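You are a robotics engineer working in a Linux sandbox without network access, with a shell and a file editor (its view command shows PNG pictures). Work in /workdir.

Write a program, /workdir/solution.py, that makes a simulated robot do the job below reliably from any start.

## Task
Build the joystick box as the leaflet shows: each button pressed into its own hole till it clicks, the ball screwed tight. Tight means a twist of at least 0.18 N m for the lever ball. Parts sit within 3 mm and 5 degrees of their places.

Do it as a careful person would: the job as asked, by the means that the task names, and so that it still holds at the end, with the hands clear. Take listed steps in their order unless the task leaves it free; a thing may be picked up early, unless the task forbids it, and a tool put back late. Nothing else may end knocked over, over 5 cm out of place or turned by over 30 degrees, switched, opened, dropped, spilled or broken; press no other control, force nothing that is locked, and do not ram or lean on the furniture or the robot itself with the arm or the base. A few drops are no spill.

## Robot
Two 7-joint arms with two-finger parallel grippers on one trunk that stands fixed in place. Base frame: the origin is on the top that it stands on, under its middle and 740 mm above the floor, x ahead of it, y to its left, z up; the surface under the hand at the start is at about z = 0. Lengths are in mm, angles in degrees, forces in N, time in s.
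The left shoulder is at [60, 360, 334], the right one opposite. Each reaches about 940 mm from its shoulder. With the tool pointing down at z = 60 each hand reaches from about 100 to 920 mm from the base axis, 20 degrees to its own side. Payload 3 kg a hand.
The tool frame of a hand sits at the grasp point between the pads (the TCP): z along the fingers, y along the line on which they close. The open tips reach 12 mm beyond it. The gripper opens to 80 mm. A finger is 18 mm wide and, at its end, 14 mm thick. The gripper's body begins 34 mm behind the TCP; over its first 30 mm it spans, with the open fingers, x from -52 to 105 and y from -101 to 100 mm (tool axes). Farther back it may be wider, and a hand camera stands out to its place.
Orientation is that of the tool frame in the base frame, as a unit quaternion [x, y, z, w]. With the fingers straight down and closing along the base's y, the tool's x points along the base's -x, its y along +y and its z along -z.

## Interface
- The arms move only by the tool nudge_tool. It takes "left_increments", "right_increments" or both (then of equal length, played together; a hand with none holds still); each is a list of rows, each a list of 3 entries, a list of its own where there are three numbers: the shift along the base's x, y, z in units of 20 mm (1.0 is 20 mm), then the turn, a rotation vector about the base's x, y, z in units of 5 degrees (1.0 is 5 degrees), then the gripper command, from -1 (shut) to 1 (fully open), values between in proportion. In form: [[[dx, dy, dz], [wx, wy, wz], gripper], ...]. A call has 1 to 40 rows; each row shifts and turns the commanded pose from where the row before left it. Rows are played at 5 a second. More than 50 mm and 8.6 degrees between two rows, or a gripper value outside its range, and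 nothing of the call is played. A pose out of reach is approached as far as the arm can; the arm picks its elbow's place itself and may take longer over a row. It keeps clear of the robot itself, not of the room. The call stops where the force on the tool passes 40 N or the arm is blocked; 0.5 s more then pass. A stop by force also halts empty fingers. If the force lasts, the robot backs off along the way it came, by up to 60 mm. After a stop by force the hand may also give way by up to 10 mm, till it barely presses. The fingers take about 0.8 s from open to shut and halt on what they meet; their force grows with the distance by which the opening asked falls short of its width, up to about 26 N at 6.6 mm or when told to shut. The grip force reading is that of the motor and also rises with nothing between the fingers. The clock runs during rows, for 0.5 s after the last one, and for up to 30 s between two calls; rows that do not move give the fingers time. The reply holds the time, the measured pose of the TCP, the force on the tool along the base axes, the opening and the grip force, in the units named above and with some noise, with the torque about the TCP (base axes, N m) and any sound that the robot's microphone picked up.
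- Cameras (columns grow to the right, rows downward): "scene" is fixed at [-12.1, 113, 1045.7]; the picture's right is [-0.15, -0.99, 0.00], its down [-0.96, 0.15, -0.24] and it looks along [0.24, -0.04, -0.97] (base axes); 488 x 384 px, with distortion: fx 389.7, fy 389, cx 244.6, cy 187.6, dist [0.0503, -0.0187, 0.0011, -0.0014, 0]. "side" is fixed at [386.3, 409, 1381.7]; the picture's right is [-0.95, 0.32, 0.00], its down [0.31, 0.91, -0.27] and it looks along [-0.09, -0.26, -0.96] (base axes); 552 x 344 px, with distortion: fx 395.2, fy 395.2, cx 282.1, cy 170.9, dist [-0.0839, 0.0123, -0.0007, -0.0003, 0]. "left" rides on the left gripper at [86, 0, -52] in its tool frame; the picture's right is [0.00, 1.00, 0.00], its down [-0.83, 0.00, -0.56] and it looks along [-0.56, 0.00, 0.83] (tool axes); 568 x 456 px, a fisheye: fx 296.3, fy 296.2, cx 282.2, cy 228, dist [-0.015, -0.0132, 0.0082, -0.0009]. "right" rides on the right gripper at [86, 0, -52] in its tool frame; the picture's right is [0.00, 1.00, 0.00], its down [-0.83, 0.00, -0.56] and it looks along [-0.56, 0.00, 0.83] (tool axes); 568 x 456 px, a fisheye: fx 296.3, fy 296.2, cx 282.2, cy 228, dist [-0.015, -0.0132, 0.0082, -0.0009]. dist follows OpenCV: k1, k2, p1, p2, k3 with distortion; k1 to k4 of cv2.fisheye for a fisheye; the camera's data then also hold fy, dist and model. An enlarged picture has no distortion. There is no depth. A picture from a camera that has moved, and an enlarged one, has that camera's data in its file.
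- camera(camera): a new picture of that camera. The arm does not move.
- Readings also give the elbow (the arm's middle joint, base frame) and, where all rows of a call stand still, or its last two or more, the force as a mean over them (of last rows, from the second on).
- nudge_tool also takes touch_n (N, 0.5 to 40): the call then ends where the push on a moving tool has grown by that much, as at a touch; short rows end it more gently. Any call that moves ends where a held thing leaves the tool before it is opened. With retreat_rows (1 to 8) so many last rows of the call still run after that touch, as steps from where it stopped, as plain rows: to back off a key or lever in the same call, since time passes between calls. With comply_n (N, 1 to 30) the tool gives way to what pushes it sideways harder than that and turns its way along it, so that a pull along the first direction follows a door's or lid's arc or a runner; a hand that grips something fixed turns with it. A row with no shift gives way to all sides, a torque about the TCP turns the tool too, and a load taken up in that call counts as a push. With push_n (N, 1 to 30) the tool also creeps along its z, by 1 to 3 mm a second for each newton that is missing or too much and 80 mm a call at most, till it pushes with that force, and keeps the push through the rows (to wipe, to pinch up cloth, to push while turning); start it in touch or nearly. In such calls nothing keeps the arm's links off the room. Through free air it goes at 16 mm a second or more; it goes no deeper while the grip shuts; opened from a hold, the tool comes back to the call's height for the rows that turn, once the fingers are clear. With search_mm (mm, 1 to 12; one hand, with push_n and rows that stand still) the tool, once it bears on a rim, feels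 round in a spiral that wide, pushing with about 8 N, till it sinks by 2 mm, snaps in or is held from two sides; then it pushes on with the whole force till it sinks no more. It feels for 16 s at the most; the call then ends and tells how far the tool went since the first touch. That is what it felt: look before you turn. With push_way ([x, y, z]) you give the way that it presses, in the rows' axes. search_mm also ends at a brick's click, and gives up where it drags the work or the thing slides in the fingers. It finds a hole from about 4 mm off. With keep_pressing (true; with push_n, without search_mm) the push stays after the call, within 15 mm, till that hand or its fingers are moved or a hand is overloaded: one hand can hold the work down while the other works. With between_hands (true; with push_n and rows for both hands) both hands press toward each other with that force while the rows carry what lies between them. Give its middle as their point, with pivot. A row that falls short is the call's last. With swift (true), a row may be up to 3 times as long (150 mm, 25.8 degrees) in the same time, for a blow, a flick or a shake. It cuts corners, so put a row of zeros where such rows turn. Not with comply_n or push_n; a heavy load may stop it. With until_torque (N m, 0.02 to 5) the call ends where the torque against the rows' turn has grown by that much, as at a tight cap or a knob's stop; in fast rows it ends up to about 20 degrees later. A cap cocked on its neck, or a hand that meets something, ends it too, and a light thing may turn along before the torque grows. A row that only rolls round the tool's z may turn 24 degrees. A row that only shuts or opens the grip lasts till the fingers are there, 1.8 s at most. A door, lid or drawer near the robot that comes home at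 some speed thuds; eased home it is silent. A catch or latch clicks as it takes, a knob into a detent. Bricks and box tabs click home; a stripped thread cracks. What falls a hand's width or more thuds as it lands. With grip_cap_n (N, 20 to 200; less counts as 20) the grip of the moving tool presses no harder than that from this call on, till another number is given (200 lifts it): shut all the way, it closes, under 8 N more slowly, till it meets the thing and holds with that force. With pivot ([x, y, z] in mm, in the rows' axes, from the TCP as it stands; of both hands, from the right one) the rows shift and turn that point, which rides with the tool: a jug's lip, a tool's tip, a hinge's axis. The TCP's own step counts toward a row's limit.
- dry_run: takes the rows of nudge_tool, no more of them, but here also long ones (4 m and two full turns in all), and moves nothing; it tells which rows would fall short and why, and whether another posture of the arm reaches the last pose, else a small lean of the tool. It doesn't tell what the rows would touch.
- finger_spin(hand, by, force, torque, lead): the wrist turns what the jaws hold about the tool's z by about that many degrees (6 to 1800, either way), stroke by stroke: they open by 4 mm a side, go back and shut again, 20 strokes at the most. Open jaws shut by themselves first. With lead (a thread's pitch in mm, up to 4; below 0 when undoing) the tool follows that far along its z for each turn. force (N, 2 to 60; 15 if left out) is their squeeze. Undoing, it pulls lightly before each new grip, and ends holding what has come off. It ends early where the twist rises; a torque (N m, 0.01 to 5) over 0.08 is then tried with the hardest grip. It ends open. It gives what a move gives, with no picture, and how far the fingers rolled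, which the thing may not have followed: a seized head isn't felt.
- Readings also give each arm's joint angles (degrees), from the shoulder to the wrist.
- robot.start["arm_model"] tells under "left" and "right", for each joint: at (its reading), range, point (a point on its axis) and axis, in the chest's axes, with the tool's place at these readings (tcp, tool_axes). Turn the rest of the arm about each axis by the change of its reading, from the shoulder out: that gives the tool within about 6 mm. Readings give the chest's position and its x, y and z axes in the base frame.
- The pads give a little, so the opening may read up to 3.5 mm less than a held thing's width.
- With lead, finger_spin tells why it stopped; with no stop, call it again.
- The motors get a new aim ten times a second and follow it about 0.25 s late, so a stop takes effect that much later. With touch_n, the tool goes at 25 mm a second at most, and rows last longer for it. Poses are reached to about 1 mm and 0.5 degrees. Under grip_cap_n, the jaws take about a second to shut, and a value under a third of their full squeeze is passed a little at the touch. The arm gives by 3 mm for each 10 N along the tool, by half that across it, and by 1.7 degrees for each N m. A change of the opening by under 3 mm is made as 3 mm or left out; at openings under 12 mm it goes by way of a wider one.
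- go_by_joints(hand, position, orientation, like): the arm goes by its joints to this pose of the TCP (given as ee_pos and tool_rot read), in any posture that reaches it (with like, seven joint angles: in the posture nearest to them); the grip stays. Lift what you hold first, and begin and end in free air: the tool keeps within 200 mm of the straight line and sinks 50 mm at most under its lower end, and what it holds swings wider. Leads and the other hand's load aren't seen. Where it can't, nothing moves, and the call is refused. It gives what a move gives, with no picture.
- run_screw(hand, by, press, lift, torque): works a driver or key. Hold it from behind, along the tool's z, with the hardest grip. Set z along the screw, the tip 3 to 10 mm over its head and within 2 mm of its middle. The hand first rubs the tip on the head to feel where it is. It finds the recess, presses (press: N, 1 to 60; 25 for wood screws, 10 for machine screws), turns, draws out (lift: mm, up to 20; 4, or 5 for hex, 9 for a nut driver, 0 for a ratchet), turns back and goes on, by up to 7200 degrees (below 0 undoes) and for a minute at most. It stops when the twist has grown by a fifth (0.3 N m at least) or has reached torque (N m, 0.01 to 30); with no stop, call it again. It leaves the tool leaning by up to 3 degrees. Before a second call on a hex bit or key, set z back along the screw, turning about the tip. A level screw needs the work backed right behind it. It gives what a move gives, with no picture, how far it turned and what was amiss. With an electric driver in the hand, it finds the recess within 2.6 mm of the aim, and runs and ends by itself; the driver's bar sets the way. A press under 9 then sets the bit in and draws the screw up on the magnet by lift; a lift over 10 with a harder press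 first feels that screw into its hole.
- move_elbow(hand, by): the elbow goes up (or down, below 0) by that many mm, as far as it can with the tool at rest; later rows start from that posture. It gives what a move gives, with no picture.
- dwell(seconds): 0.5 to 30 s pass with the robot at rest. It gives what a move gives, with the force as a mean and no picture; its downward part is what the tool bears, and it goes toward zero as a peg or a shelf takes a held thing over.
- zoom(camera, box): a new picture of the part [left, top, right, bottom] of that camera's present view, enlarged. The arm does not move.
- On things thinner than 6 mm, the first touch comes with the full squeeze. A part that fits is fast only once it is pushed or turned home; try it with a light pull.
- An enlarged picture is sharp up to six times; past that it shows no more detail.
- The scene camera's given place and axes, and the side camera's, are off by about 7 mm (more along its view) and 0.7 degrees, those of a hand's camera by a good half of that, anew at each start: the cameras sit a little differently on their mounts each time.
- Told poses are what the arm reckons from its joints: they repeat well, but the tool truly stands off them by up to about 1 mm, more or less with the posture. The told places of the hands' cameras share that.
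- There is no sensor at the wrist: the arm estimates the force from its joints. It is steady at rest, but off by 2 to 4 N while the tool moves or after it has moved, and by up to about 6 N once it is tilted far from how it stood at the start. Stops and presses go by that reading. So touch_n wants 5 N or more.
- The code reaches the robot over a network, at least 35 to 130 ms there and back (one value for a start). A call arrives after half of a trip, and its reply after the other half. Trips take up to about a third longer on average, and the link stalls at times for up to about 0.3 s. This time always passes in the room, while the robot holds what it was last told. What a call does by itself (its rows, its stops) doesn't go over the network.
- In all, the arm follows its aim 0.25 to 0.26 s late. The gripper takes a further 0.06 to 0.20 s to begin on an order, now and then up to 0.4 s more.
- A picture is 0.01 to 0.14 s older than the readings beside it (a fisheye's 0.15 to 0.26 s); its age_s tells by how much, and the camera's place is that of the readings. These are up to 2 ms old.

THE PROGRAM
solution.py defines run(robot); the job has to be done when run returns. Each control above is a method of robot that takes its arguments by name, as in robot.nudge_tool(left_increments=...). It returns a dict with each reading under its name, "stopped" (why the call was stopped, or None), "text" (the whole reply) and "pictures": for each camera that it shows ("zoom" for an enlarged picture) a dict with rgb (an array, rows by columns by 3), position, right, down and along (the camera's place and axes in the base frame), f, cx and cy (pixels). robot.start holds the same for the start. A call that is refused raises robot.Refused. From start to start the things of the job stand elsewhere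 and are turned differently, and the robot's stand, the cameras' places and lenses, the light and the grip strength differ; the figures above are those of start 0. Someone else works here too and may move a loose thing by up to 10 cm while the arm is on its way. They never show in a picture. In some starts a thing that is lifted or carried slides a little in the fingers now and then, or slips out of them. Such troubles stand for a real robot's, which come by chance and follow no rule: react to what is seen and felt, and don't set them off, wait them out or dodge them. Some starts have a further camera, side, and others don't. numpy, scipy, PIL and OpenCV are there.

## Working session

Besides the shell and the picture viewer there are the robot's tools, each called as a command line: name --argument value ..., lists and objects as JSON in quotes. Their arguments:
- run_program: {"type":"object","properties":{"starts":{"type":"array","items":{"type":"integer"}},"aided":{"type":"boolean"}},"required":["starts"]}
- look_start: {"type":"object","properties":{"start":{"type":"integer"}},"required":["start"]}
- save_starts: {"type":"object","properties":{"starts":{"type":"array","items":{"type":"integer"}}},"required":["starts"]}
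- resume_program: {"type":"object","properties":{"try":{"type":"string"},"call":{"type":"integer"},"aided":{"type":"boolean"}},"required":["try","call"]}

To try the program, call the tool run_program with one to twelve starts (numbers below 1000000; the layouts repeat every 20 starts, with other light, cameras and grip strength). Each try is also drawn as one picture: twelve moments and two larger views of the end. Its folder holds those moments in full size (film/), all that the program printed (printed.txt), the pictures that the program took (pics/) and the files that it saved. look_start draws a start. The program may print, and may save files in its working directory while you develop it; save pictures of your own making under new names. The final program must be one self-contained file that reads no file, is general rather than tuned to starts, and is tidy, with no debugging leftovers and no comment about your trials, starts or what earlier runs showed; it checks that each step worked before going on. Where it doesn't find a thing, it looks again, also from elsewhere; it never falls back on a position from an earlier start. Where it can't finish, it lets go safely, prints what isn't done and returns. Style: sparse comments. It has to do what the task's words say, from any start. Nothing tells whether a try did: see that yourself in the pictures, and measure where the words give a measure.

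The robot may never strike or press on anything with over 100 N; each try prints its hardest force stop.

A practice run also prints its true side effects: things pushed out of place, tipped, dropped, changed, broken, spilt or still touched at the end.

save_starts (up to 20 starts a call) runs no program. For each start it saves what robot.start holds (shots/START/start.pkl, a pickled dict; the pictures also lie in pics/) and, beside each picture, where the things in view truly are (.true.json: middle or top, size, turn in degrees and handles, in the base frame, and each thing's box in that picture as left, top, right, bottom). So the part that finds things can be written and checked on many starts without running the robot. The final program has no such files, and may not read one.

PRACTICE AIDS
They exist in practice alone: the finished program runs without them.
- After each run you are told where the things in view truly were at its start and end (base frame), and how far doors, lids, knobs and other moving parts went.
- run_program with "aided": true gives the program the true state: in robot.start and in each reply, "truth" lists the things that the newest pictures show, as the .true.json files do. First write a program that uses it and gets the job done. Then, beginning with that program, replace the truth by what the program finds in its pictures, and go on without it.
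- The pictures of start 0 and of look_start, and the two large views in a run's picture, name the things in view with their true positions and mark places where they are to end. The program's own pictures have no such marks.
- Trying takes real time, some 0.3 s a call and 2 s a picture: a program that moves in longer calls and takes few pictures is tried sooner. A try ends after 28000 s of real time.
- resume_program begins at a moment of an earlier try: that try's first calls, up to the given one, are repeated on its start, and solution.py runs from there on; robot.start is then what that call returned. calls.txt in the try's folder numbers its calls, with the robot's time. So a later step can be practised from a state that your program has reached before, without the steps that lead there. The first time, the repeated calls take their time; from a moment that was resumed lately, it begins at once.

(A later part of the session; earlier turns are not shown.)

```bash
cd /workdir && cat src/g_job.py
```

```text
# Viewpoints over the table: place, yaw and pitch of the left and of the right hand.
STATIONS = [((400, 270, 370, 0, 32), (400, -190, 370, 0, 32)),
            ((400, 270, 370, 0, 4), (400, -190, 370, 0, 4)),
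            ((420, 380, 380, 50, 20), (420, -300, 380, -50, 20)),
            ((320, 200, 380, -60, 30), (320, -140, 380, 60, 30)),
            ((500, 220, 400, -20, 35), (500, -160, 400, 20, 35))]
PARKING = {hand: Pose(shoulder + [420, 0, 390], tool_axes(0, -35)) for hand, shoulder in SHOULDERS.items()}
SEARCH_ORDER = sorted(STEPS, key=lambda name: (name not in ("ball", "washer"), name == "white"))
PROOF = {**dict.fromkeys(STEPS, 0.45), "white": 0.52, "sleeve": 0.5, "washer": 0.6, "ball": 0.6}

ATTEMPTS, TIGHT = 16, 0.25


class Job:
    def __init__(self, robot):
        self.robot, self.scene = robot, Scene()
        self.arms = {hand: Arm(robot, hand) for hand in SHOULDERS}
        self.arm, self.white = self.arms["right"], {}
        self.is_stale = True
        self.is_placed = self.is_tight = self.was_held = self.has_rolled = False
        self.tried = []

    # Getting about

    def both_arms(self):
        return sorted(self.arms.values(), key=lambda arm: arm is not self.arm)

    def travel(self, arm, goal):
        if self.scene.leaflet is None:
            route = np.vstack([arm.angles, arm.chain.postures([goal], 0)])
        else:
            route = find_route(self.scene, arm, [goal])
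        if route is None:
            raise Blocked(f"the {arm.hand} arm has no clear way")
        arm.travel(route, goal)

    def park(self, arm):
        if not arm.is_at(PARKING[arm.hand], 10, 5):
            self.travel(arm, PARKING[arm.hand])

    def use(self, arm):
        self.arm = arm
        self.park(self.both_arms()[1])

    def go_to(self, arm, stops):
        """Goes to the first of the stops, if the arm can go on to the others from there."""
        self.use(arm)
        route = find_route(self.scene, arm, stops)
        if route is None or any("no clear posture" in arm.try_out([stop]) for stop in stops):
            return False
        try:
            arm.travel(route, stops[0])
        except Blocked:
            return False
        return "fall short" not in arm.try_out(stops)

    def repeats(self, tool):
        """A cost for doing the same thing as before once more."""
        return 3 * sum(np.linalg.norm(tool.p - old.p) < 30 and np.linalg.norm(turn_between(old.R, tool.R)) < 25
                       for old in self.tried)

    # Finding things

    def tour(self):
        for station in STATIONS:
            goals = {hand: Pose(np.array(at[:3], float), tool_axes(*at[3:])) for hand, at in zip(SHOULDERS, station)}
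            for arm in self.both_arms():
                with suppress(Blocked):
                    self.travel(arm, goals[arm.hand])
            for arm in self.arms.values():
                yield arm, arm.look()

    def set_up(self):
        scene, seen = self.scene, []
        for arm in self.arms.values():
            arm.move(Pose(np.r_[arm.pose.p[:2], 400], arm.pose.R), 45)
        for arm, view in self.tour():
            seen.append((arm, view))
            case, support = find_case(view, leeway=10)
            if support > 0.6:
                # Until the camera is calibrated, the known height of the case tells its own.
                error = UP * (case.p[2] - CASE_TOP)
                view.eye, scene.case = view.eye.shifted(-error), scene.case or case.shifted(-error)
            if len(seen) >= 4 and scene.case and self.map_furniture([view for _, view in seen]):
                break
        else:
            raise Trouble("the case, its board and the leaflet were not all found")
        for arm in self.arms.values():
            self.calibrate(arm)
        for arm, view in seen:
            view.set_mount(arm.mount)
        self.map_furniture([view for _, view in seen])

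    def map_furniture(self, views):
        board, on_board = find_board(views, self.scene.case)
        leaflet, on_leaflet = find_leaflet(views[2:], self.scene.case)
        if min(on_board, on_leaflet) > 0.3:
            self.scene.board, self.scene.leaflet = board, leaflet
        return self.scene.leaflet is not None

    def calibrate(self, arm):
        self.use(arm)
        side, middle, sightings = np.sign(SHOULDERS[arm.hand][1]), self.scene.case.out([-10, 0, 0]), []
        for yaw, pitch in ((55, 5), (0, 32), (-85, 5), (-40, 15), (20, 0), (90, 20), (-60, 25)):
            with suppress(Blocked):
                self.travel(arm, facing(middle, 215, tool_axes(side * yaw, pitch)))
                arm.stay(2)
                view = arm.zoom(middle, 115)
                case, support = case_in_camera(view)
                sightings += [(view.tool, case)] if support > 0.7 else []
            if len(sightings) >= 3:
                mount, case, agree = fit_mount(sightings[-3:])
                if agree:
                    arm.mount, self.scene.case = mount, case
                    return
        raise Trouble(f"the {arm.hand} camera could not be calibrated on the case")

    def survey(self, wanted):
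        """Finds anew where the case and the loose parts lie."""
        scene, found, rest, has_case = self.scene, {}, None, False
        for count, (arm, view) in enumerate(self.tour()):
            has_case = has_case or self.locate_case(view)
            ground = GroundMap(view, scene)
            self.white.setdefault(arm.hand, ground.white)
            rest = rest or ground.find_rest()
            scene.rest = rest or scene.rest
            missing = [name for name in SEARCH_ORDER if name not in (*found, *scene.fitted, self.arm.holds)]
            for name in missing:
                areas = (False, True) if name == wanted and self.was_held else (False,)
                for spot in (spot for area in areas for spot in ground.spots(name, 0.68 if count < 4 else 0.5, area)):
                    if name not in found and all(np.linalg.norm(spot - part.p) > 24 for part in found.values()):
                        part = self.identify(arm, arm.zoom(spot, 45), name, spot)
                        found.update({name: part} if part else {})
            if has_case and (set(missing) <= set(found) or (count >= 5 and wanted in (None, *found))):
                break
        scene.loose, self.is_stale = found, False
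        self.has_rolled |= wanted == "ball" and self.was_held
        if wanted not in (None, *found):
            raise Trouble(f"the {wanted} part was not found")

    def locate_case(self, view):
        """Checks in a wide view that the case is where it was, or finds it anew."""
        scene = self.scene
        case, support = fit_level([view], case_edges(scene.fitted), scene.case, (6, 4, 2.5, 2))
        if support < 0.55:
            case, support = find_case(view, scene.fitted)
        if support > 0.55 and np.abs(case.out(SHAFT) - scene.case.out(SHAFT)).max() > 3:
            scene.case = case
        return support > 0.55

    def identify(self, arm, view, name, near):
        scene, white, reach = self.scene, self.white[arm.hand], 17 if name == "white" else 9
        part, support = examine(view, scene, name, near, white, reach)
        if support < PROOF[name]:
            return None
        rival = LOOKALIKES.get(name)
        if rival and rival not in scene.fitted and examine(view, scene, rival, near, white, reach)[1] > support:
            return None
        return part

    def refit_case(self, view):
        scene, arm = self.scene, self.arm
        filled = [name for name in scene.fitted if name in HOLES]
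        bodies = {name: Pose(scene.seat(name), np.eye(3)) for name in filled}
        bodies.update({arm.holds: view.tool @ arm.held} if arm.holds else {})
        screens = [(pose, -SHAPES[name].half_size, SHAPES[name].half_size) for name, pose in bodies.items()]
        start = Pose(np.r_[scene.case.p[:2], CASE_TOP], scene.case.R)
        case, support = fit_level([view], case_edges(filled), start, (6, 4, 2, 1.2, 1), screens, leeway=1)
        if support < 0.45:
            raise Trouble("the case is not where it was")
        scene.case = case

    def measure_held(self, view):
        """Finds how the part sits in the fingers, where it may have slid or turned. Tells whether it was seen."""
        arm = self.arm

        def fit_from(start):
            def doubts(pose):
                held = view.tool.inverse() @ pose
                return np.r_[(held.p - start.p) / [4, 0.7, 1.5], (held.axis - start.axis) / [0.03, 0.01, 0.03]]

            return fit_part(view, arm.holds, view.tool @ start, (3, 2, 1.5, 1, 0.7), doubts)

        pose, support = fit_from(arm.held)
        if support < 0.55:
            slides = [*product((-4, 0, 4), (-4, 0, 4, 8), (-12, 0, 12)), *product((0,), (0,), range(-48, 49, 8))]
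            fits = [fit_from(arm.held.nudged(np.array([x, 0, z, 0, pivot, 0]))) for x, z, pivot in slides]
            other, more = max(fits, key=lambda fit: fit[1])
            pose, support = (other, more) if more > support + 0.08 else (pose, support)
        if support > 0.3:
            arm.held = view.tool.inverse() @ pose
        return support > 0.3

    def hole_seen_by(self, eye):
        """The axis of the held ball in the tool frame, if its hole shows to this arm's camera."""
        arm = self.arm
        start, screens = arm.pose @ arm.held, [(arm.pose, *box) for box in hand_boxes(arm.width)]
        view = eye.zoom(start.p, 30)
        ball = fit_part(view, "ball", start, (4, 2.5, 1.5, 1), lambda pose: (pose.p - start.p) / 2, screens)[0]
        axis = find_ball_axis(view, ball.p, screens)
        return None if axis is None else axis @ arm.pose.R

    def find_hole(self):
        """Shows the held ball to both cameras. A hole that does not show faces the palm or is under a pad."""
        arm, other = self.both_arms()
        side = np.sign(SHOULDERS[other.hand][1])
        shown = Pose(np.array([self.scene.case.p[0] + 20, -100 * side, 240]), tool_axes(90 * side, -85))
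        axis = self.hole_seen_by(arm)
        if axis is None:
            self.travel(arm, shown)
        for yaw, pitch in ((0, -45), (40, -40), (-40, -40), (0, 25)):
            if axis is None:
                with suppress(Blocked):
                    self.travel(other, facing(shown.p, 230, tool_axes(yaw - 90 * side, pitch)))
                    axis = self.hole_seen_by(other)
        if axis is None:
            axis = arm.held.axis if arm.held.axis[2] > 0.5 else np.array([0.0, 1, 0])
        arm.held = pose_along(arm.held.p, axis)

    def height_over_seat(self, name):
        """How far above its seat a part is seen on the case, or None if it is not there."""
        seat = self.scene.seat(name)
        view = self.arm.zoom(seat + UP * 8, 40)

        def doubts(pose):
            return np.r_[(pose.p - seat)[:2] / 0.7, pose.axis[:2] / 0.03]

        starts = [Pose(seat + UP * rise, np.eye(3)) for rise in np.arange(0, HANDLING[name].entry, 4)]
        fits = [fit_part(view, name, start, (2.5, 1.5, 1, 0.7), doubts, self.scene.screens()) for start in starts]
        pose, support = max(fits, key=lambda fit: fit[1])
        return pose.p[2] - seat[2] if support > 0.4 and np.linalg.norm((pose.p - seat)[:2]) < 3 else None

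    def find_on_seat(self, name):
        """The height of a part over its seat, looked at from other sides if need be."""
        arm, seat = self.arm, self.scene.seat(name)
        height = self.height_over_seat(name) if np.linalg.norm(arm.pose.p - seat) < 150 else None
        for yaw in (0, 80, -80):
            if height is None:
                with suppress(Trouble):
                    self.travel(arm, facing(seat, 190, tool_axes(heading(seat - SHOULDERS[arm.hand]) + yaw, 15)))
                    self.refit_case(arm.zoom(self.scene.case.p, 130))
                    height = self.height_over_seat(name)
        if height is None:
            self.is_placed = False
            raise Trouble(f"the {name} part is not in its place")
        return height

    # Handling parts

    def come_before(self, name, grasp):
        return (has_way_back(self.scene, grasp.tool, grasp.opening, name)
                and self.go_to(grasp.arm, [backed(grasp.tool, STANDOFF), grasp.tool]))

    def look_closely(self, name, expected):
        arm = self.arm
        view = arm.zoom(expected.p, 42)
        part, support = examine(view, self.scene, name, expected.p, self.white[arm.hand], like=expected)
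        if support < PROOF[name] + 0.08:
            is_likely = support > PROOF[name] - 0.13 and np.linalg.norm(part.p - expected.p) < 5
            part = self.identify(arm, view, name, expected.p) or (part if is_likely else None)
        if part is None:
            raise Trouble(f"the {name} part is no longer where it was seen")
        return part

    def approach(self, name):
        """Brings an open hand before a part and looks at it closely. Gives the pose for the grasp."""
        scene = self.scene
        for _ in range(3):
            ranked = rank_grasps(scene, self.both_arms(), name, scene.loose[name])
            ranked.sort(key=lambda grasp: grasp.cost + self.repeats(grasp.tool))
            grasp = next((grasp for grasp in ranked[:80] if self.come_before(name, grasp)), None)
            if grasp is None:
                raise Trouble(f"the {name} part cannot be reached")
            self.tried.append(grasp.tool)
            self.arm.grip(grasp.opening)
            expected = scene.loose[name]
            part = scene.loose[name] = self.look_closely(name, expected)
            twist = swing(expected.axis, part.axis)
            tool = Pose(part.p, turn(twist)) @ grasp.tool.shifted(-expected.p)
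            if np.linalg.norm(twist) < 10 and room(scene, [tool], grasp.opening, name)[0] > 0.5:
                return tool
        raise Trouble(f"the {name} part does not lie still")

    def pick(self, name):
        tool = self.approach(name)
        arm, part, opening = self.arm, self.scene.loose.pop(name), self.arm.opening
        arm.move(backed(tool, 25))
        touched = arm.shift(tool.p - arm.aim.p, 5, touch_n=10)
        if not touched:
            arm.settle(tool, 1.0)
            arm.grip(0)
        held = arm.pose.inverse() @ part
        is_across = abs(held.axis[1]) < 0.1
        is_sure = is_across and held.axis[2] < -0.5
        if touched or not (-2.5 if is_sure else -9) < arm.width + 1 - HANDLING[name].width < (2.5 if is_sure else 25):
            arm.grip(opening)
            arm.move(backed(tool, STANDOFF))
            raise Trouble(f"the {name} part was not gripped")
        axis = held.axis * [1, not is_across, 1] * (-1 if name == "sleeve" and held.axis[2] > 0 else 1)
        arm.holds, arm.held = name, pose_along(held.p * [1, 0, 1], axis)
        lifted = arm.aim.shifted(UP * 14)
        if has_way_back(self.scene, lifted, arm.width):
            arm.move(lifted, 7)
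        arm.move(backed(arm.aim, STANDOFF - 10), 15)

    def set_down(self):
        """Puts the held part on a free place, from where it can be taken better."""
        arm, scene, name = self.arm, self.scene, self.arm.holds
        tool = next((tool for tool in placings(scene, arm, self.both_arms())
                     if self.go_to(arm, [tool.shifted(UP * 50), tool, backed(tool, STANDOFF)])), None)
        if tool is None:
            raise Trouble(f"there is no place to put the {name} part down")
        arm.move(tool.shifted(UP * 10))
        arm.shift(-UP * 10.5, 3, touch_n=6)
        part = arm.pose @ arm.held
        arm.let_go(open_width(name))
        arm.move(backed(arm.aim, STANDOFF))
        scene.loose[name] = laid(scene, name, part)
        self.has_rolled = name == "ball" and scene.loose[name].axis[2] < 0.999

    def bring_over_seat(self, name):
        """Gives the height over the seat at which the part can be let go, or None if the grasp does not suit."""
        arm, scene, how = self.arm, self.scene, HANDLING[name]
        if not suits_fitting(name, arm.held.axis):
            return None
        options = [(rise, holding_at(arm.held, scene.seat(name) + UP * rise, uprighted(arm.held, tool_axes(yaw))))
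                   for rise in how.releases for yaw in range(0, 360, 15)]
        rises, tools = zip(*options)
        costs = (burdens(scene, arm, tools, how.width + 8, least=0.5) + turning(arm, tools) / 150
                 + np.array(rises) / 5 + [self.repeats(tool) for tool in tools])
        for rise, tool in cheapest(costs, options):
            if self.go_to(arm, [tool.shifted(UP * (how.entry + HOVER - rise)), tool]):
                self.tried.append(tool)
                return rise
        return None

    def lower_in(self, name, release):
        """Lowers the held part into its hole or over the shaft, feeling for the way. Tells whether it went in."""
        arm, scene, how = self.arm, self.scene, HANDLING[name]

        def is_inside():
            if name == "ball":  # it goes on by only a little, so a small slide in the fingers would mislead
                self.measure_held(arm.zoom(arm.pose.p, 40))
            return (arm.pose @ arm.held).p[2] - scene.seat(name)[2] <= how.inside

        for _ in range(3):
            view = arm.zoom(arm.pose.out([0, 0, 70]), 200)
            if not (self.measure_held(view) and suits_fitting(name, arm.held.axis)):
                return False
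            self.refit_case(view)
            above = holding_at(arm.held, scene.seat(name) + UP * (how.entry + 3), uprighted(arm.held, arm.aim.R))
            if room(scene, [above.shifted(-UP * (how.entry + 3 - release))], how.width + 8)[0] < -1:
                return False
            arm.move(above, 10)
            arm.settle(above, 0.3)
            arm.shift(-UP * (how.entry + 3 - release), 3 if how.entry > 30 else 2, touch_n=12 if name in HOLES else 7)
            if is_inside():
                return True
            arm.stay(3, push_n=6, search_mm=4, push_way=[0, 0, -1])
            if is_inside():
                return True
            arm.move(above.shifted(UP * (HOVER - 3)))
        return False

    def place(self, name):
        """Takes the held part to its seat and leaves it there, or puts it down for another grasp."""
        arm = self.arm
        if self.has_rolled:  # only a ball that has stood on its foot is straight enough for the thread
            self.find_hole()
            return self.set_down()
        release = self.bring_over_seat(name)
        if release is not None and self.lower_in(name, release):
            self.is_placed, self.is_tight = True, name == "ball" and self.screw()
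            arm.let_go(HANDLING[name].width + 8)
            arm.shift(UP * 55)
        else:
            self.set_down()
            self.has_rolled |= name == "ball" and release is not None

    def screw(self):
        """Turns the ball on for as long as the jaws find it. Tells whether it is tight."""
        return any(self.arm.width > 8 and self.arm.spin(1800, TIGHT) for _ in range(4))

    def come_over(self, point, opening):
        """Brings an upright hand over a point on the case. Gives its arm."""
        tools = [Pose(point, tool_axes(yaw)) for yaw in range(0, 360, 15)]
        for arm in self.both_arms():
            for tool in cheapest(burdens(self.scene, arm, tools, opening) + turning(arm, tools) / 40, tools):
                if self.go_to(arm, [tool.shifted(UP * 35), tool]):
                    arm.grip(opening)
                    return arm
        raise Trouble("no hand can get over the seat")

    def press_home(self, name):
        top = self.scene.seat(name) + UP * (SHAPES[name].half_height + 12)
        arm = self.come_over(top, 0)
        arm.move(Pose(top + UP * 6, arm.aim.R))
        arm.settle(Pose(top + UP * 6, arm.aim.R), 1.0)
        arm.shift(-UP * 9, 1.2, touch_n=6)
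        for depth in (4, 2, 2, 1.5, 1.5, 1.5, 1.5, 1.5):
            if not arm.clicks and arm.force[2] < 32:
                arm.press(depth)
        arm.shift(UP * 50)
        if not arm.clicks:
            raise Trouble(f"the {name} button did not click")

    def tighten_ball(self, height):
        middle = self.scene.seat("ball") + UP * height
        arm = self.come_over(middle, open_width("ball"))
        arm.shift(middle - arm.aim.p, 5, touch_n=10)
        self.is_tight = self.screw()
        arm.shift(UP * 55)

    def fit(self, name):
        """One go at a part, from wherever the last one ended."""
        is_loose = not (self.arm.holds or self.is_placed)
        if self.is_stale or (is_loose and name not in self.scene.loose):
            self.survey(name if is_loose else None)
        if is_loose:
            self.pick(name)
        if self.arm.holds:
            self.arm.clicks, self.was_held = 0, True
            self.place(name)
        if not self.is_placed:
            return
        height = self.find_on_seat(name)
        if name in HOLES:
            self.press_home(name)
        elif name == "ball" and (height > 2.5 or not self.is_tight):
            return self.tighten_ball(height)
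        elif height > 2.5:
            raise Trouble(f"the {name} part has not gone all the way down")
        self.scene.fitted.append(name)

    def persist(self, name):
        """Tries a step until it is done, or until the same trouble keeps coming back."""
        self.is_placed, self.was_held, self.tried, troubles = False, False, [], []
        for _ in range(ATTEMPTS):
            try:
                self.fit(name)
            except (Trouble, self.robot.Refused) as trouble:
                print(trouble)
                troubles.append(str(trouble))
                self.is_stale = True
            if name in self.scene.fitted:
                return
            if troubles and troubles[-5:] == troubles[-1:] * 5:
                break
        raise Trouble(f"gave up on the {name} part")

    def work(self):
        self.set_up()
        for name in STEPS:
            self.persist(name)

    def lower_and_let_go(self):
        arm = self.arm
        arm.shift(-UP * arm.pose.p[2], arm.pose.p[2] / 30, touch_n=6)
        arm.let_go(open_width(arm.holds))
        arm.move(backed(arm.aim, STANDOFF))

    def withdraw(self):
        for put_away in (self.set_down, self.lower_and_let_go):
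            with suppress(Trouble, self.robot.Refused):
                if self.arm.holds:
                    put_away()
        for arm in self.both_arms():
            with suppress(Trouble, self.robot.Refused):
                self.park(arm)


def run(robot):
    job = Job(robot)
    try:
        job.work()
    except (Trouble, robot.Refused) as trouble:
        print(trouble)
        print("not done:", ", ".join(name for name in STEPS if name not in job.scene.fitted))
    job.withdraw()
```

```bash
cd /workdir && cat src/e_arm.py src/d_scene.py
```

```text
def glide(start, end, step=20.0):
    """Poses on the straight way from start to end that ease in and out."""
    change = np.r_[end.p - start.p, turn_between(start.R, end.R)]
    size = max(np.linalg.norm(change[:3]) / step, np.linalg.norm(change[3:]) / 6)
    ramp = min(3, int(size + 0.5))
    count = int(np.ceil(size)) + ramp or 1
    speed = np.minimum(np.minimum(np.arange(1, count + 1), np.arange(count, 0, -1)), ramp + 1)
    return [start.nudged(share * change) for share in np.cumsum(speed) / speed.sum()]


def strides(first, last, degrees):
    """Postures on the straight way from the first to the last."""
    count = 1 + int(np.max(np.abs(last - first) * [1, 1, 1, 1, 1, 1, 0.25]) / degrees)
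    return np.linspace(first, last, count + 1)[1:]


def stacked(poses):
    return np.array([pose.p for pose in poses]), np.array([pose.R for pose in poses])


class Chain:
    """The joints of an arm."""

    def __init__(self, start, hand):
        model = start["arm_model"][hand]
        chest = Pose(np.array(start["chest position"]), np.array(start["chest axes"]).T)
        self.at, (self.low, self.high) = np.array(model["at"]), np.array(model["range"]).T
        self.low[3] = 40
        self.points, self.axes = chest.out(model["point"]), unit(model["axis"] @ chest.R.T)
        self.tool = chest @ Pose(np.array(model["tcp"]), Rotation.from_matrix(model["tool_axes"]).as_matrix().T)

    def frames(self, angles):
        """For each posture: the joints' points and axes, and the tool's place and axes."""
        turns = turn(((angles - self.at).T[..., None] * self.axes[:, None]).reshape(-1, 3)).reshape(7, -1, 3, 3)
        rotation, shift, points, axes = np.eye(3)[None], np.zeros((len(angles), 3)), [], []
        for point, axis, step in zip(self.points, self.axes, turns):
            points.append(rotation @ point + shift)
            rotation = rotation @ step
            axes.append(rotation @ axis)
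            shift = points[-1] - rotation @ point
        return np.stack(points, 1), np.stack(axes, 1), rotation @ self.tool.p + shift, rotation @ self.tool.R

    def poses(self, angles):
        return [Pose(*tool) for tool in zip(*self.frames(angles)[2:])]

    def paced(self, first, last, step):
        """Postures from the first to the last that move the tool by a row each."""
        fine = np.vstack([first, strides(first, last, 0.1)])
        places, tools = self.frames(fine)[2:]
        turns = np.degrees(Rotation.from_matrix(tools[1:] @ tools[:-1].transpose(0, 2, 1)).magnitude())
        rows = np.cumsum(np.maximum(np.linalg.norm(np.diff(places, axis=0), axis=1) / step, turns / 7))
        return fine[1 + np.searchsorted(rows, np.linspace(0, rows[-1], int(rows[-1]) + 2)[1:])]

    def step(self, angles, places, tools, free=(1,)):
        """Turns the free joints towards these tool poses. Also gives how far off the tool was."""
        points, axes, place, tool = self.frames(angles)
        miss = np.c_[(places - place) / 1000, Rotation.from_matrix(tools @ tool.transpose(0, 2, 1)).as_rotvec()]
        size = np.linalg.norm(miss * [4, 4, 4, 1, 1, 1], axis=1)
        slopes = np.concatenate([np.cross(axes, place[:, None] - points) / 1000, axes], -1) * np.c_[list(free)]
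        pull = np.linalg.solve(slopes.transpose(0, 2, 1) @ slopes + 1e-4 * np.eye(6), miss[..., None])
        return angles + np.degrees(slopes @ pull)[..., 0] / np.maximum(1, size / 0.4)[:, None], size

    def track(self, angles, path):
        """The postures along a path of the tool, on which the robot turns its joints as little as it can."""
        postures = [angles[None]]
        for pose in path:
            postures.append(self.step(self.step(postures[-1], pose.p, pose.R)[0], pose.p, pose.R)[0])
        return np.vstack(postures)

    def postures(self, poses, roll):
        """For each pose, the posture with the elbow up and the upper arm rolled by that much, or NaN."""
        places, tools = stacked(poses)
        angles = np.tile([0.0, -10, roll, 135, 0, 55, -45], (len(poses), 1))
        angles[:, 0] = self.axes[0, 2] * heading((places - self.points[0]).T) - roll
        for _ in range(16):
            angles, miss = self.step(angles, places, tools, free=(1, 1, 0, 1, 1, 1, 1))
        angles[:, 6] = wrap(angles[:, 6] + 45) - 45
        return np.where(miss[:, None] < 0.01, angles, np.nan)

    def margins(self, angles):
        return np.minimum(angles - self.low, self.high - angles)

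    def balls(self, angles):
        """Centres and radii of balls that wrap the elbow, the forearm and the wrist."""
        points, axes, _, _ = self.frames(angles)
        elbow, wrist, inward = points[:, 3], points[:, 5], self.axes[0, 2] * axes[:, 5]
        forearm = wrist + 200 * unit(elbow - wrist)
        centres = [elbow + 45 * axes[:, 3], elbow - 45 * axes[:, 3], forearm, wrist, wrist + 65 * inward,
                   (forearm + wrist) / 2 + 55 * inward]
        return np.stack(centres, 1), np.array([56, 56, 75, 70, 68, 68])


class Arm:
    def __init__(self, robot, hand):
        self.robot, self.hand, self.chain = robot, hand, Chain(robot.start, hand)
        self.mount, self.opening = np.zeros(6), 80.0
        self.holds = self.held = None
        self.clicks = 0
        self.read(robot.start)
        self.aim = self.pose

    def read(self, reply):
        self.pose = Pose(np.array(reply[f"{self.hand}_ee_pos"], float),
                         Rotation.from_quat(reply[f"{self.hand}_tool_rot"]).as_matrix())
        self.angles = np.array(reply[f"{self.hand}_joint angles"], float)
        self.width = reply[f"{self.hand}_grip_width"]
        self.force = np.array(reply[f"{self.hand}_force"], float)
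        self.clicks += any(sound in str(reply.get("heard")) for sound in ("snap", "click"))

    def rows(self, path):
        return {f"{self.hand}_increments": [
            [((end.p - start.p) / 20).tolist(), (turn_between(start.R, end.R) / 5).tolist(), self.opening / 40 - 1]
            for start, end in zip([self.aim, *path], path)]}

    def try_out(self, path):
        return self.robot.dry_run(**self.rows(path))["text"]

    def arrive(self, reply, aim, may_stop=False):
        self.read(reply)
        self.aim = aim if self.is_at(aim, 3, 2) and not reply["stopped"] else self.pose
        if self.holds and (self.width < 8 or "left the tool" in (reply["stopped"] or "")):
            name, self.holds = self.holds, None
            raise Trouble(f"the {name} part slipped out of the fingers")
        if reply["stopped"] and not may_stop:
            raise Trouble(reply["stopped"])

    def follow(self, path, **options):
        """Moves the tool through up to 40 poses. Tells whether a touch ended that."""
        try:
            reply = self.robot.nudge_tool(**self.rows(path), **options)
        except self.robot.Refused as refusal:
            raise Blocked(refusal) from refusal
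        self.arrive(reply, path[-1], may_stop=bool(options))
        return bool(reply["stopped"])

    def travel(self, route, goal):
        """Leads the tool along a route of postures at a gentle pace, and keeps the elbow to it."""
        chain = self.chain
        for leg in range(1, len(route)):
            postures = chain.paced(route[leg - 1], route[leg], 22 if self.holds else 36)
            path = chain.poses(postures)
            path[-1] = goal if leg == len(route) - 1 else path[-1]
            while path:
                foreseen = chain.track(self.angles, path[:39])[1:]
                drift = np.linalg.norm(chain.balls(foreseen)[0] - chain.balls(postures[:39])[0], axis=-1).max(1)
                count = min(len(drift), max(2, np.argmax(np.r_[drift > 15, True])))
                if "fall short" in self.try_out(path[:count]):
                    raise Blocked(f"the way of the {self.hand} arm is barred")
                self.follow(path[:count] + [path[count - 1]])
                if not self.is_at(path[count - 1], 10, 5):
                    raise Blocked(f"the {self.hand} arm fell short")
                self.take_posture(postures[count - 1])
                path, postures = path[count:], postures[count:]

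    def take_posture(self, angles):
        if np.abs(angles - self.angles).max() > 6:
            with suppress(self.robot.Refused):
                orientation = Rotation.from_matrix(self.aim.R).as_quat().tolist()
                self.arrive(self.robot.go_by_joints(hand=self.hand, position=self.aim.p.tolist(),
                                                    orientation=orientation, like=angles.tolist()), self.aim)

    def is_at(self, pose, distance, degrees):
        return (np.linalg.norm(pose.p - self.pose.p) < distance
                and np.linalg.norm(turn_between(self.pose.R, pose.R)) < degrees)

    def shift(self, by, step=20.0, **options):
        count = max(1, int(np.ceil(np.linalg.norm(by) / step)))
        path = [self.aim.shifted(by * (i + 1) / count) for i in range(count)]
        return self.follow(path + path[-1:], **options)

    def move(self, goal, step=20.0):
        path = glide(self.aim, goal, step)
        self.follow(path + path[-1:])

    def settle(self, goal, within):
        """Takes out what the hand lacks of a nearby goal."""
        for _ in range(4):
            if np.linalg.norm((goal.p - self.pose.p) * [1, 1, 0.5]) < within:
                break
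            self.shift(goal.p - self.pose.p, 10)

    def press(self, depth):
        """Sinks the aim a little, so that the arm's give makes the force."""
        path = [self.aim.shifted(-UP * depth * share) for share in (0.25, 0.5, 0.75, 1, 1, 1)]
        if not self.follow(path, touch_n=30):
            self.aim = path[-1]

    def stay(self, rows, **options):
        return self.follow([self.aim] * rows, **options)

    def grip(self, opening):
        self.opening = float(np.clip(opening, 0, 80))
        self.stay(2)

    def let_go(self, opening):
        self.holds = None
        self.grip(opening)

    def spin(self, by, torque):
        """Screws in what the jaws hold. Tells whether the torque was reached."""
        reply = self.robot.finger_spin(hand=self.hand, by=by, force=15, torque=torque, lead=1.0)
        self.read(reply)
        self.holds, self.aim, self.opening = None, self.pose, self.width
        return "torque asked" in (reply["stopped"] or "")

    def view(self, reply, key):
        return View(reply["pictures"][key], self.pose.p, self.mount, self.width)

    def look(self):
        return self.view(self.robot.camera(camera=self.hand), self.hand)

    def zoom(self, point, radius):
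        """An enlarged picture of what lies within radius of a point."""
        wide = self.robot.start["pictures"][self.hand]
        lens = View(wide, self.pose.p, self.mount, self.width)
        lens.tool = self.pose
        lens.set_mount(self.mount)
        size = np.array(wide["rgb"].shape[1::-1])
        half = int(np.clip(radius * lens.scale(point), 47, 0.4 * size.min()))
        middle = np.clip(lens.project(point), half + 1, size - half - 1).astype(int)
        box = [int(edge) for edge in (*(middle - half), *(middle + half))]
        return self.view(self.robot.zoom(camera=self.hand, box=box), "zoom")


SHOULDERS = {"left": np.array([60.0, 360.0, 334.0]), "right": np.array([60.0, -360.0, 334.0])}
MAST_BOXES = [((-200, -26, 95), (88, 26, 130)), ((-200, -30, 95), (20, 30, 2000))]
WASHER_REST = 21.0
# The room, from the middle of the board.
SIDE_WALLS, FAR_WALL, DOOR_KNOB = 636.0, 362.0, ((318, -425, 155), (400, -357, 390))
HUES = {"red": (-15, 10), "ball": (-15, 10), "orange": (10, 25), "wood": (25, 38), "yellow": (38, 65),
        "green": (95, 155), "teal": (155, 203), "blue": (205, 240), "purple": (242, 300)}
LOOKALIKES = {"red": "ball", "ball": "red", "white": "washer", "washer": "white"}


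class Scene:
    """What is known of the workplace."""

    def __init__(self):
        self.case = self.board = self.leaflet = self.rest = None
        self.loose = {}
        self.fitted = []

    def seat(self, name):
        """Where a part's middle belongs."""
        if name in HOLES:
            return self.case.out([*HOLES[name], -5.0])
        above = 32.0 if name == "ball" else 0.0
        return self.case.out(SHAFT + UP * (above + SHAPES[name].half_height))

    def floor_gap(self, points):
        """How far each point is from the table, the board, the washer's rest and the top of the case."""
        gaps = [points[..., 2], box_gap(self.board.into(points), [*-BOARD_HALF, -30], [*BOARD_HALF, 0]),
                box_gap(self.case.into(points), [*-CASE_HALF, -60], [*CASE_HALF, 0])]
        if self.rest is not None:
            frame, half = self.rest
            gaps.append(box_gap(frame.into(points), [*-half, 0], [*half, 14]))
        return np.min(gaps, axis=0)

    def leaflet_gap(self, points):
        return box_gap(self.leaflet.into(points) @ LEAFLET_SLOPE, [0, -LEAFLET_HALF_WIDTH, -300],
                       [LEAFLET_LENGTH, LEAFLET_HALF_WIDTH, 0])

    def ground_gap(self, points):
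        """How far each point is from all that a part can rest on."""
        gap = np.minimum(self.floor_gap(points), self.leaflet_gap(points))
        if points[..., 2].max() > CASE_TOP - 5:
            for name in HOLES:
                hole = self.case.into(points) - [*HOLES[name], 0]
                if name in self.fitted:
                    gap = np.minimum(gap, cylinder_gap(hole, hole_radius(name) + 2, -5, 6))
                    gap = np.minimum(gap, cylinder_gap(hole, hole_radius(name) - 3, -5, 9.5))
                else:
                    gap = np.maximum(gap, hole_radius(name) - np.hypot(hole[..., 0], hole[..., 1]))
        return gap

    def is_over_case(self, points):
        return np.all(np.abs(self.case.into(points)[..., :2]) < CASE_HALF, axis=-1)

    def floor(self, points):
        is_over_board = np.all(np.abs(self.board.into(points)[..., :2]) < BOARD_HALF, axis=-1)
        return np.where(self.is_over_case(points), self.case.p[2], self.board.p[2] * is_over_board)

    def is_flat(self, near, radius):
        rings = np.vstack([circle(near, r, 16) for r in (radius, radius / 2)])[:, :3]
        rings[:, 2] = self.floor(near) + 5
        return np.abs(self.ground_gap(rings) - 5).max() < 0.1

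    def is_over_rest(self, point):
        return self.rest is not None and np.all(np.abs(self.rest[0].into(point)[:2]) < self.rest[1] + [25, 0])

    def gap(self, points, without=None):
        """How far each point is from all that stands on the table, and from the walls."""
        on_case, on_board = self.case.into(points), self.board.into(points)
        lever = (18, 0, 66) if "ball" in self.fitted else (7, 0, SHAFT_HEIGHT)
        gaps = [self.leaflet_gap(points),
                SIDE_WALLS - np.abs(on_board[..., 1]), FAR_WALL - on_board[..., 0], box_gap(on_board, *DOOR_KNOB),
                box_gap(on_case, [*-CASE_HALF, -60], [*CASE_HALF, -2]),
                cylinder_gap(on_case - SHAFT, *lever),
                cylinder_gap(points, 50, 0, 95),
                *(box_gap(points, *box) for box in MAST_BOXES),
                *(cylinder_gap(points - shoulder, 87, -400, 60) for shoulder in SHOULDERS.values())]
        if self.rest is not None and without != "washer":
            frame, half = self.rest
            gaps.append(box_gap(frame.into(points), [-half[0], -8, 0], [half[0], 8, 25]))
        placed = {name: Pose(self.seat(name), np.eye(3)) for name in self.fitted if name in HOLES}
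        for name, pose in {**self.loose, **placed}.items():
            if name != without:
                shape = SHAPES[name]
                gaps.append(cylinder_gap(pose.into(points), shape.radius, -shape.half_height, shape.half_height))
        return np.min(gaps, axis=0)

    def can_rest(self, name, pose):
        shape = SHAPES[name]
        if name == "ball":
            return abs(self.ground_gap(pose.p) - shape.radius) < 5
        if abs(pose.axis[2]) > 0.999:
            foot = self.ground_gap(pose.out(shape.skin * [0.8, 0.8, 1])).min()
            below = self.ground_gap(pose.p - UP * (shape.half_height - 4))
            return foot > -2 and (below < 6 or name == "washer")
        return abs(pose.axis[2]) < 0.3 or (pose.axis[2] < 0.99 and not self.is_flat(pose.p, shape.radius + 4))

    def screens(self):
        return [(self.case, np.r_[-CASE_HALF, -50], np.r_[CASE_HALF, -0.1]),
                (self.board, np.r_[-BOARD_HALF, -9], np.r_[BOARD_HALF, -1.5])]

    def contact_gaps(self, name, pose):
        """A tilted part must bear on something at both sides of its middle."""
        skin = pose.out(SHAPES[name].skin)
        gaps, is_ahead = self.ground_gap(skin), (skin - pose.p)[:, :2] @ pose.axis[:2] > 0
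        return np.array([gaps[is_ahead].min(), gaps[~is_ahead].min()])

    def resting(self, name, near, sight, axis):
        """The pose of a part with this axis that rests on the ground, on the line of sight through near."""
        pose = pose_along(near, axis)
        for _ in range(6):
            pose = pose.shifted(-sight / sight[2] * self.ground_gap(pose.out(SHAPES[name].skin)).min())
        return pose


def find_board(views, case):
    start, screen = Pose(np.r_[case.p[:2], BOARD_TOP], case.R), (case, np.r_[-CASE_HALF, -50], np.r_[CASE_HALF, 0])
    return fit_level(views, rectangle(BOARD_HALF, 12), start, (40, 20, 10, 5, 3, 2), [screen], leeway=0.001)


def find_leaflet(views, case):
    """Finds the leaflet by the dark panel in its lower right corner."""
    inner, outer = (on_leaflet(rectangle(PANEL_HALF + rim, 12, PANEL_MIDDLE))[:, :3] for rim in (-4, 4))
    x, y = np.meshgrid(np.arange(100, 330, 4), np.arange(-300, 300, 4), indexing="ij")
    feet = np.c_[x.ravel(), y.ravel(), np.zeros(x.size)] + [*case.p[:2], 0]
    score = 0
    for view in views:
        dark, light = (view.colours(feet[:, None] + ring).mean(-1) for ring in (inner, outer))
        contrast = 1 - np.percentile(dark, 75, axis=1) / (np.percentile(light, 25, axis=1) + 0.01)
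        score = score + np.maximum(contrast, 0) * view.sees(feet + inner.mean(0))
    sheet = rectangle((150.5, LEAFLET_HALF_WIDTH), 10, (156.5, 0))
    edges = on_leaflet(np.vstack([rectangle(PANEL_HALF, 3, PANEL_MIDDLE), sheet]))
    return fit_level(views, edges, Pose(feet[score.argmax()], np.eye(3)), (8, 6, 4, 3, 2))


def hue_and_saturation(colours):
    hsv = cv2.cvtColor(np.ascontiguousarray(colours, np.float32), cv2.COLOR_RGB2HSV)
    return (hsv[..., 0] + 40) % 360 - 40, hsv[..., 1], hsv[..., 2]


def has_colour(name, colours):
    """Which of these white-balanced colours suit a part."""
    hue, saturation, value = hue_and_saturation(colours)
    if name in HUES:
        return (hue > HUES[name][0]) & (hue < HUES[name][1]) & (saturation > 0.28)
    return value < 0.55 if name == "sleeve" else (saturation < 0.3) & (value > 0.45)


def disc(radius):
    return cv2.getStructuringElement(cv2.MORPH_ELLIPSE, (2 * radius + 1,) * 2)


class GroundMap:
    """A wide view laid out on the table, to spot the loose parts in."""
    STEP = 2

    def __init__(self, view, scene):
        self.grid = grid = ground_grid(20, self.STEP)
        self.on_case = scene.is_over_case(grid)
        grid[self.on_case, 2] = CASE_TOP + 12
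        sheet = Pose(scene.leaflet.p, scene.leaflet.R @ LEAFLET_SLOPE)
        screens = [(scene.case, np.r_[-CASE_HALF - 5, -52], np.r_[CASE_HALF + 5, 3]),
                   (scene.case, SHAFT - [7, 7, 0], SHAFT + [7, 7, SHAFT_HEIGHT]),
                   (sheet, np.array([8, -216, -300]), np.array([320, 216, 2])),
                   (ORIGIN, np.array([-60, -58, 0]), np.array([58, 58, 80])),
                   (ORIGIN, np.array([-60, -36, 60]), np.array([92, 36, 175]))]
        for shoulder in SHOULDERS.values():
            base = Pose(shoulder * [1, 1, 0], np.eye(3))
            screens += [(base, np.array([-160, -104, 0]), np.array([45, 104, 30])),
                        (base, np.array([-160, -72, 0]), np.array([78, 72, 400]))]
        on_board = scene.board.into(grid)[..., :2]
        seen = view.sees(grid, screens) & np.all(np.abs(on_board) < [FAR_WALL - 5, SIDE_WALLS - 10], axis=-1)
        for name in set(scene.fitted) & set(HOLES):
            seen &= np.linalg.norm((grid - scene.seat(name))[..., :2], axis=-1) > SHAPES[name].radius
        self.open, self.on_case = seen & ~self.on_case, seen & self.on_case
        colours = view.colours(grid)
        self.white = np.median(colours[self.open], axis=0) if self.open.any() else np.ones(3)
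        self.colours = colours / self.white
        self.steepness = unit(view.eye.p - grid)[..., 2]

    def likelihood(self, name, on_case=False):
        area = self.on_case if on_case else self.open
        _, saturation, value = hue_and_saturation(self.colours)
        if name == "sleeve":
            around = cv2.morphologyEx(value, cv2.MORPH_CLOSE, disc(9))
            return np.clip(2 - (2 if on_case else 2.5) * value / (around + 0.01), 0, 1) * (saturation < 0.45) * area
        if name in HUES or on_case:
            return (has_colour(name, self.colours) & (value > 0.5 * on_case) & area).astype(np.float32)
        other = cv2.dilate(((saturation > 0.55) | (value < 0.3) | ~self.open).astype(np.uint8), disc(3))
        slope = np.dstack(np.gradient(cv2.GaussianBlur(np.log(value + 0.05), (0, 0), 0.8)))
        slope *= (((other == 0) & (saturation < 0.3)) / np.hypot(0.03, np.linalg.norm(slope, axis=-1)))[..., None]
        xx, xy, yy = (cv2.GaussianBlur(slope[..., i] * slope[..., j], (0, 0), 5) for i, j in ((0, 0), (0, 1), (1, 1)))
        return 2.5 * (xx + yy - np.hypot(xx - yy, 2 * xy))

    def spots(self, name, steepness, on_case):
        """The likeliest places of a part among those seen at least that steeply."""
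        radius = round(SHAPES[name].radius / self.STEP)
        kernel = disc(radius).astype(np.float32)
        score = cv2.filter2D(self.likelihood(name, on_case).astype(np.float32), -1, kernel / kernel.sum())
        score = cv2.GaussianBlur(score, (0, 0), radius / 3) * self.steepness ** 2
        spots = []
        while len(spots) < 4 and score.max() > (0.25 if name in ("white", "washer") else 0.12):
            row, column = np.unravel_index(score.argmax(), score.shape)
            spots.append((self.steepness[row, column], self.grid[row, column]))
            cv2.circle(score, (int(column), int(row)), 15, 0, -1)
        return [spot for seen, spot in spots if seen >= steepness]

    def find_rest(self):
        """The wooden rest of the washer, as a frame and half sizes."""
        wood = cv2.morphologyEx(self.likelihood("wood").astype(np.uint8), cv2.MORPH_CLOSE, disc(8))
        for contour in cv2.findContours(wood, cv2.RETR_EXTERNAL, cv2.CHAIN_APPROX_SIMPLE)[0]:
            flat = self.grid[contour[:, 0, 1], contour[:, 0, 0], :2].astype(np.float32)
            middle, size, yaw = cv2.minAreaRect(flat)
            if 30 < min(size) < 55 and 55 < max(size) < 130:
                return Pose(np.r_[middle, 0], turn(UP * (yaw + 90 * (size[0] < size[1])))), np.sort(size)[::-1] / 2 + 2
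        return None


def fit_part(view, name, start, reaches, doubts, screens=()):
    """Fits a part's outline to a view. Gives its pose and the support for it."""
    x = np.zeros(6)
    for reach in reaches:
        pose = start.nudged(x)
        match = Match(view, pose, SHAPES[name].outline(pose.into(view.eye.p)), reach, screens)
        x = robust_step(lambda x: match.misses(start.nudged(x)), match.weight,
                        lambda x: np.r_[doubts(start.nudged(x)), x[3:] @ start.axis, x[:3] / 30], x, reach)
    pose = start.nudged(x)
    return pose, match.support(pose, max(0.4, 1.6 / match.scale)) * min(1, match.share / 0.5)


def rough_scores(view, name, poses, reach, screens=()):
    """Slides the outline of each pose over the picture. Gives the best score and place of each."""
    if not poses:
        return []
    scale = view.scale(poses[0].p)
    image = cv2.GaussianBlur(tones(view.light), (0, 0), max(0.5, 0.35 * scale))
    slopes = np.stack(np.gradient(image, axis=(1, 0)), -1) * scale
    span = np.arange(-reach, reach + 0.1, 1.0)
    moves = np.stack(np.meshgrid(span, span), -1).reshape(-1, 2) @ view.eye.R[:, :2].T
    sight = poses[0].p - view.eye.p
    moves -= moves[:, 2:] * sight / sight[2]
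    results = []
    for pose in poses:
        edges = SHAPES[name].outline(pose.into(view.eye.p))
        edges = edges[view.sees(pose.out(edges[:, :3]), screens)]
        points = pose.out(edges[:, :3])
        pixels = view.project(points)
        along = unit(view.project(points + 0.05 * edges[:, 3:] @ pose.R.T) - pixels)
        at = pixels + (view.project(pose.p + moves) - view.project(pose.p))[:, None]
        at = np.clip(np.round(at).astype(int), 0, np.array(image.shape[1::-1]) - 1)
        slope = slopes[at[..., 1], at[..., 0]]
        across = ((slope[..., 0] * along[:, 1:] - slope[..., 1] * along[:, :1]) ** 2).sum(-1)
        score = (across ** 2 / ((slope ** 2).sum((-1, -2)) + 1e-9) / (across + 0.05 ** 2)).sum(1) / (len(edges) + 30)
        results.append((score.max(), pose.shifted(moves[score.argmax()])))
    return sorted(results, key=lambda result: -result[0])


def tilted(tilt, bearing):
    return turn(UP * bearing) @ turn([0, tilt, 0]) @ UP


def colour_share(view, name, pose, white, screens):
    """How much of what should show a part's colour does so."""
    points = pose.out(SHAPES[name].skin * 0.8)
    points = points[view.sees(points, screens)]
    if not len(points):
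        return 0.0
    colours = view.colours(points[None]) / white
    suits = has_colour(name, colours)
    if name == "sleeve":  # things in the shade are dark too, but not evenly so
        suits &= colours.max(-1) < 1.7 * np.percentile(colours.max(-1), 25)
    return suits.mean()


def find_ball_axis(view, middle, screens=()):
    """The axis of the ball, if the dark hole in its foot shows."""
    slants = np.array([(bearing, tilt) for tilt in range(0, 70, 3) for bearing in range(0, 360, 3)])
    frames = turn(swing(UP, view.eye.p - middle)) @ Rotation.from_euler("ZY", slants, degrees=True).as_matrix()
    rings = np.vstack([circle(UP * SHAPES["ball"].half_height, radius, 12)[:, :3] for radius in (1.8, 4.8)])
    points = middle + rings @ frames.transpose(0, 2, 1)
    colours = view.colours(points)
    hole, around = np.split(np.sort(colours[..., 0].reshape(-1, 2, 12)), 2, axis=1)
    is_red = (colours[:, 12:, 0] > 1.2 * colours[:, 12:, 1]).mean(1) > 0.8
    contrast = (1 - hole[:, 0, -3] / (around[:, 0, 1] + 0.02)) * (is_red & view.sees(points, screens).all(1))
    best = contrast > max(0.22, 0.8 * contrast.max())
    return -unit(frames[best, :, 2].mean(0)) if best.any() else None


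def resting_poses(scene, name, near, sight):
    """The ways in which a part can rest on the line of sight through near, in groups of like ones."""
    shape = SHAPES[name]
    if name == "ball":
        return [[scene.resting(name, near, sight, UP)]]

    def standing_on(base, axis):
        pose = pose_along(near, axis)
        return pose.shifted(sight / sight[2] * (base - pose.out(shape.skin)[:, 2].min()))

    flat = scene.is_flat(near, shape.radius + 15)
    bases = [scene.floor(near)] if flat or scene.is_over_case(near) else [0, BOARD_TOP]
    if name == "washer" and (scene.rest is None or scene.is_over_rest(near)):
        bases = [WASHER_REST] + bases
    tilts = {"washer": [], "sleeve": [90]}.get(name, [83])
    if not flat:
        tilts += {"washer": [12, 24], "sleeve": [76, 62]}.get(name, [22, 65, 105, 158])
        tilts += [10, 45, 135] * bool(scene.is_over_case(near))
    axes = [tilted(tilt, bearing) for tilt in tilts for bearing in range(0, 360, 12)]
    return [[standing_on(base, axis) for base in bases for axis in ((UP, -UP) if name in HOLES else (UP,))],
            [scene.resting(name, near, sight, axis) for axis in axes],
            [standing_on(0, axis) for axis in axes if 0 in bases and not flat]]


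def examine(view, scene, name, near, white, reach=9, like=None):
    """The pose of a loose part that lies about at near, and the support for it."""
    shape = SHAPES[name]
    groups = [[like]] if like else resting_poses(scene, name, near, unit(near - view.eye.p))
    starts = [pose for group in groups for _, pose in rough_scores(view, name, group, reach, scene.screens())[:4]]
    fits = [(0, starts[0])]
    for start in starts:
        is_level, flat = abs(start.axis[2]) > 0.999, scene.is_flat(start.p, shape.radius + 4)

        def doubts(pose):
            if name == "ball":
                return np.r_[scene.ground_gap(pose.p) - shape.radius + 1, (pose.axis - start.axis) / 0.005]
            if is_level:
                return np.r_[(pose.p[2] - start.p[2]) / 0.3, (pose.axis - start.axis) / 0.005]
            return np.r_[scene.contact_gaps(name, pose) / 0.4,
                         (pose.axis - start.axis) / [0.2, 0.2, 0.01 if flat else 0.1]]

        pose, support = fit_part(view, name, start, (2.5, 2, 1.5, 1, 0.7), doubts, scene.screens())
        support *= min(1, 0.5 + colour_share(view, name, pose, white, scene.screens()))
        if is_level and name != "ball":
            pose = pose.shifted(UP * (start.p[2] - pose.p[2]))
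        if scene.can_rest(name, pose):
            fits.append((support + (0.025 + 0.025 * pose.axis[2] if is_level else 0), pose))
    support, pose = max(fits, key=lambda fit: fit[0])
    axis = find_ball_axis(view, pose.p) if name == "ball" else None
    return pose if axis is None else pose_along(pose.p, axis), support
```

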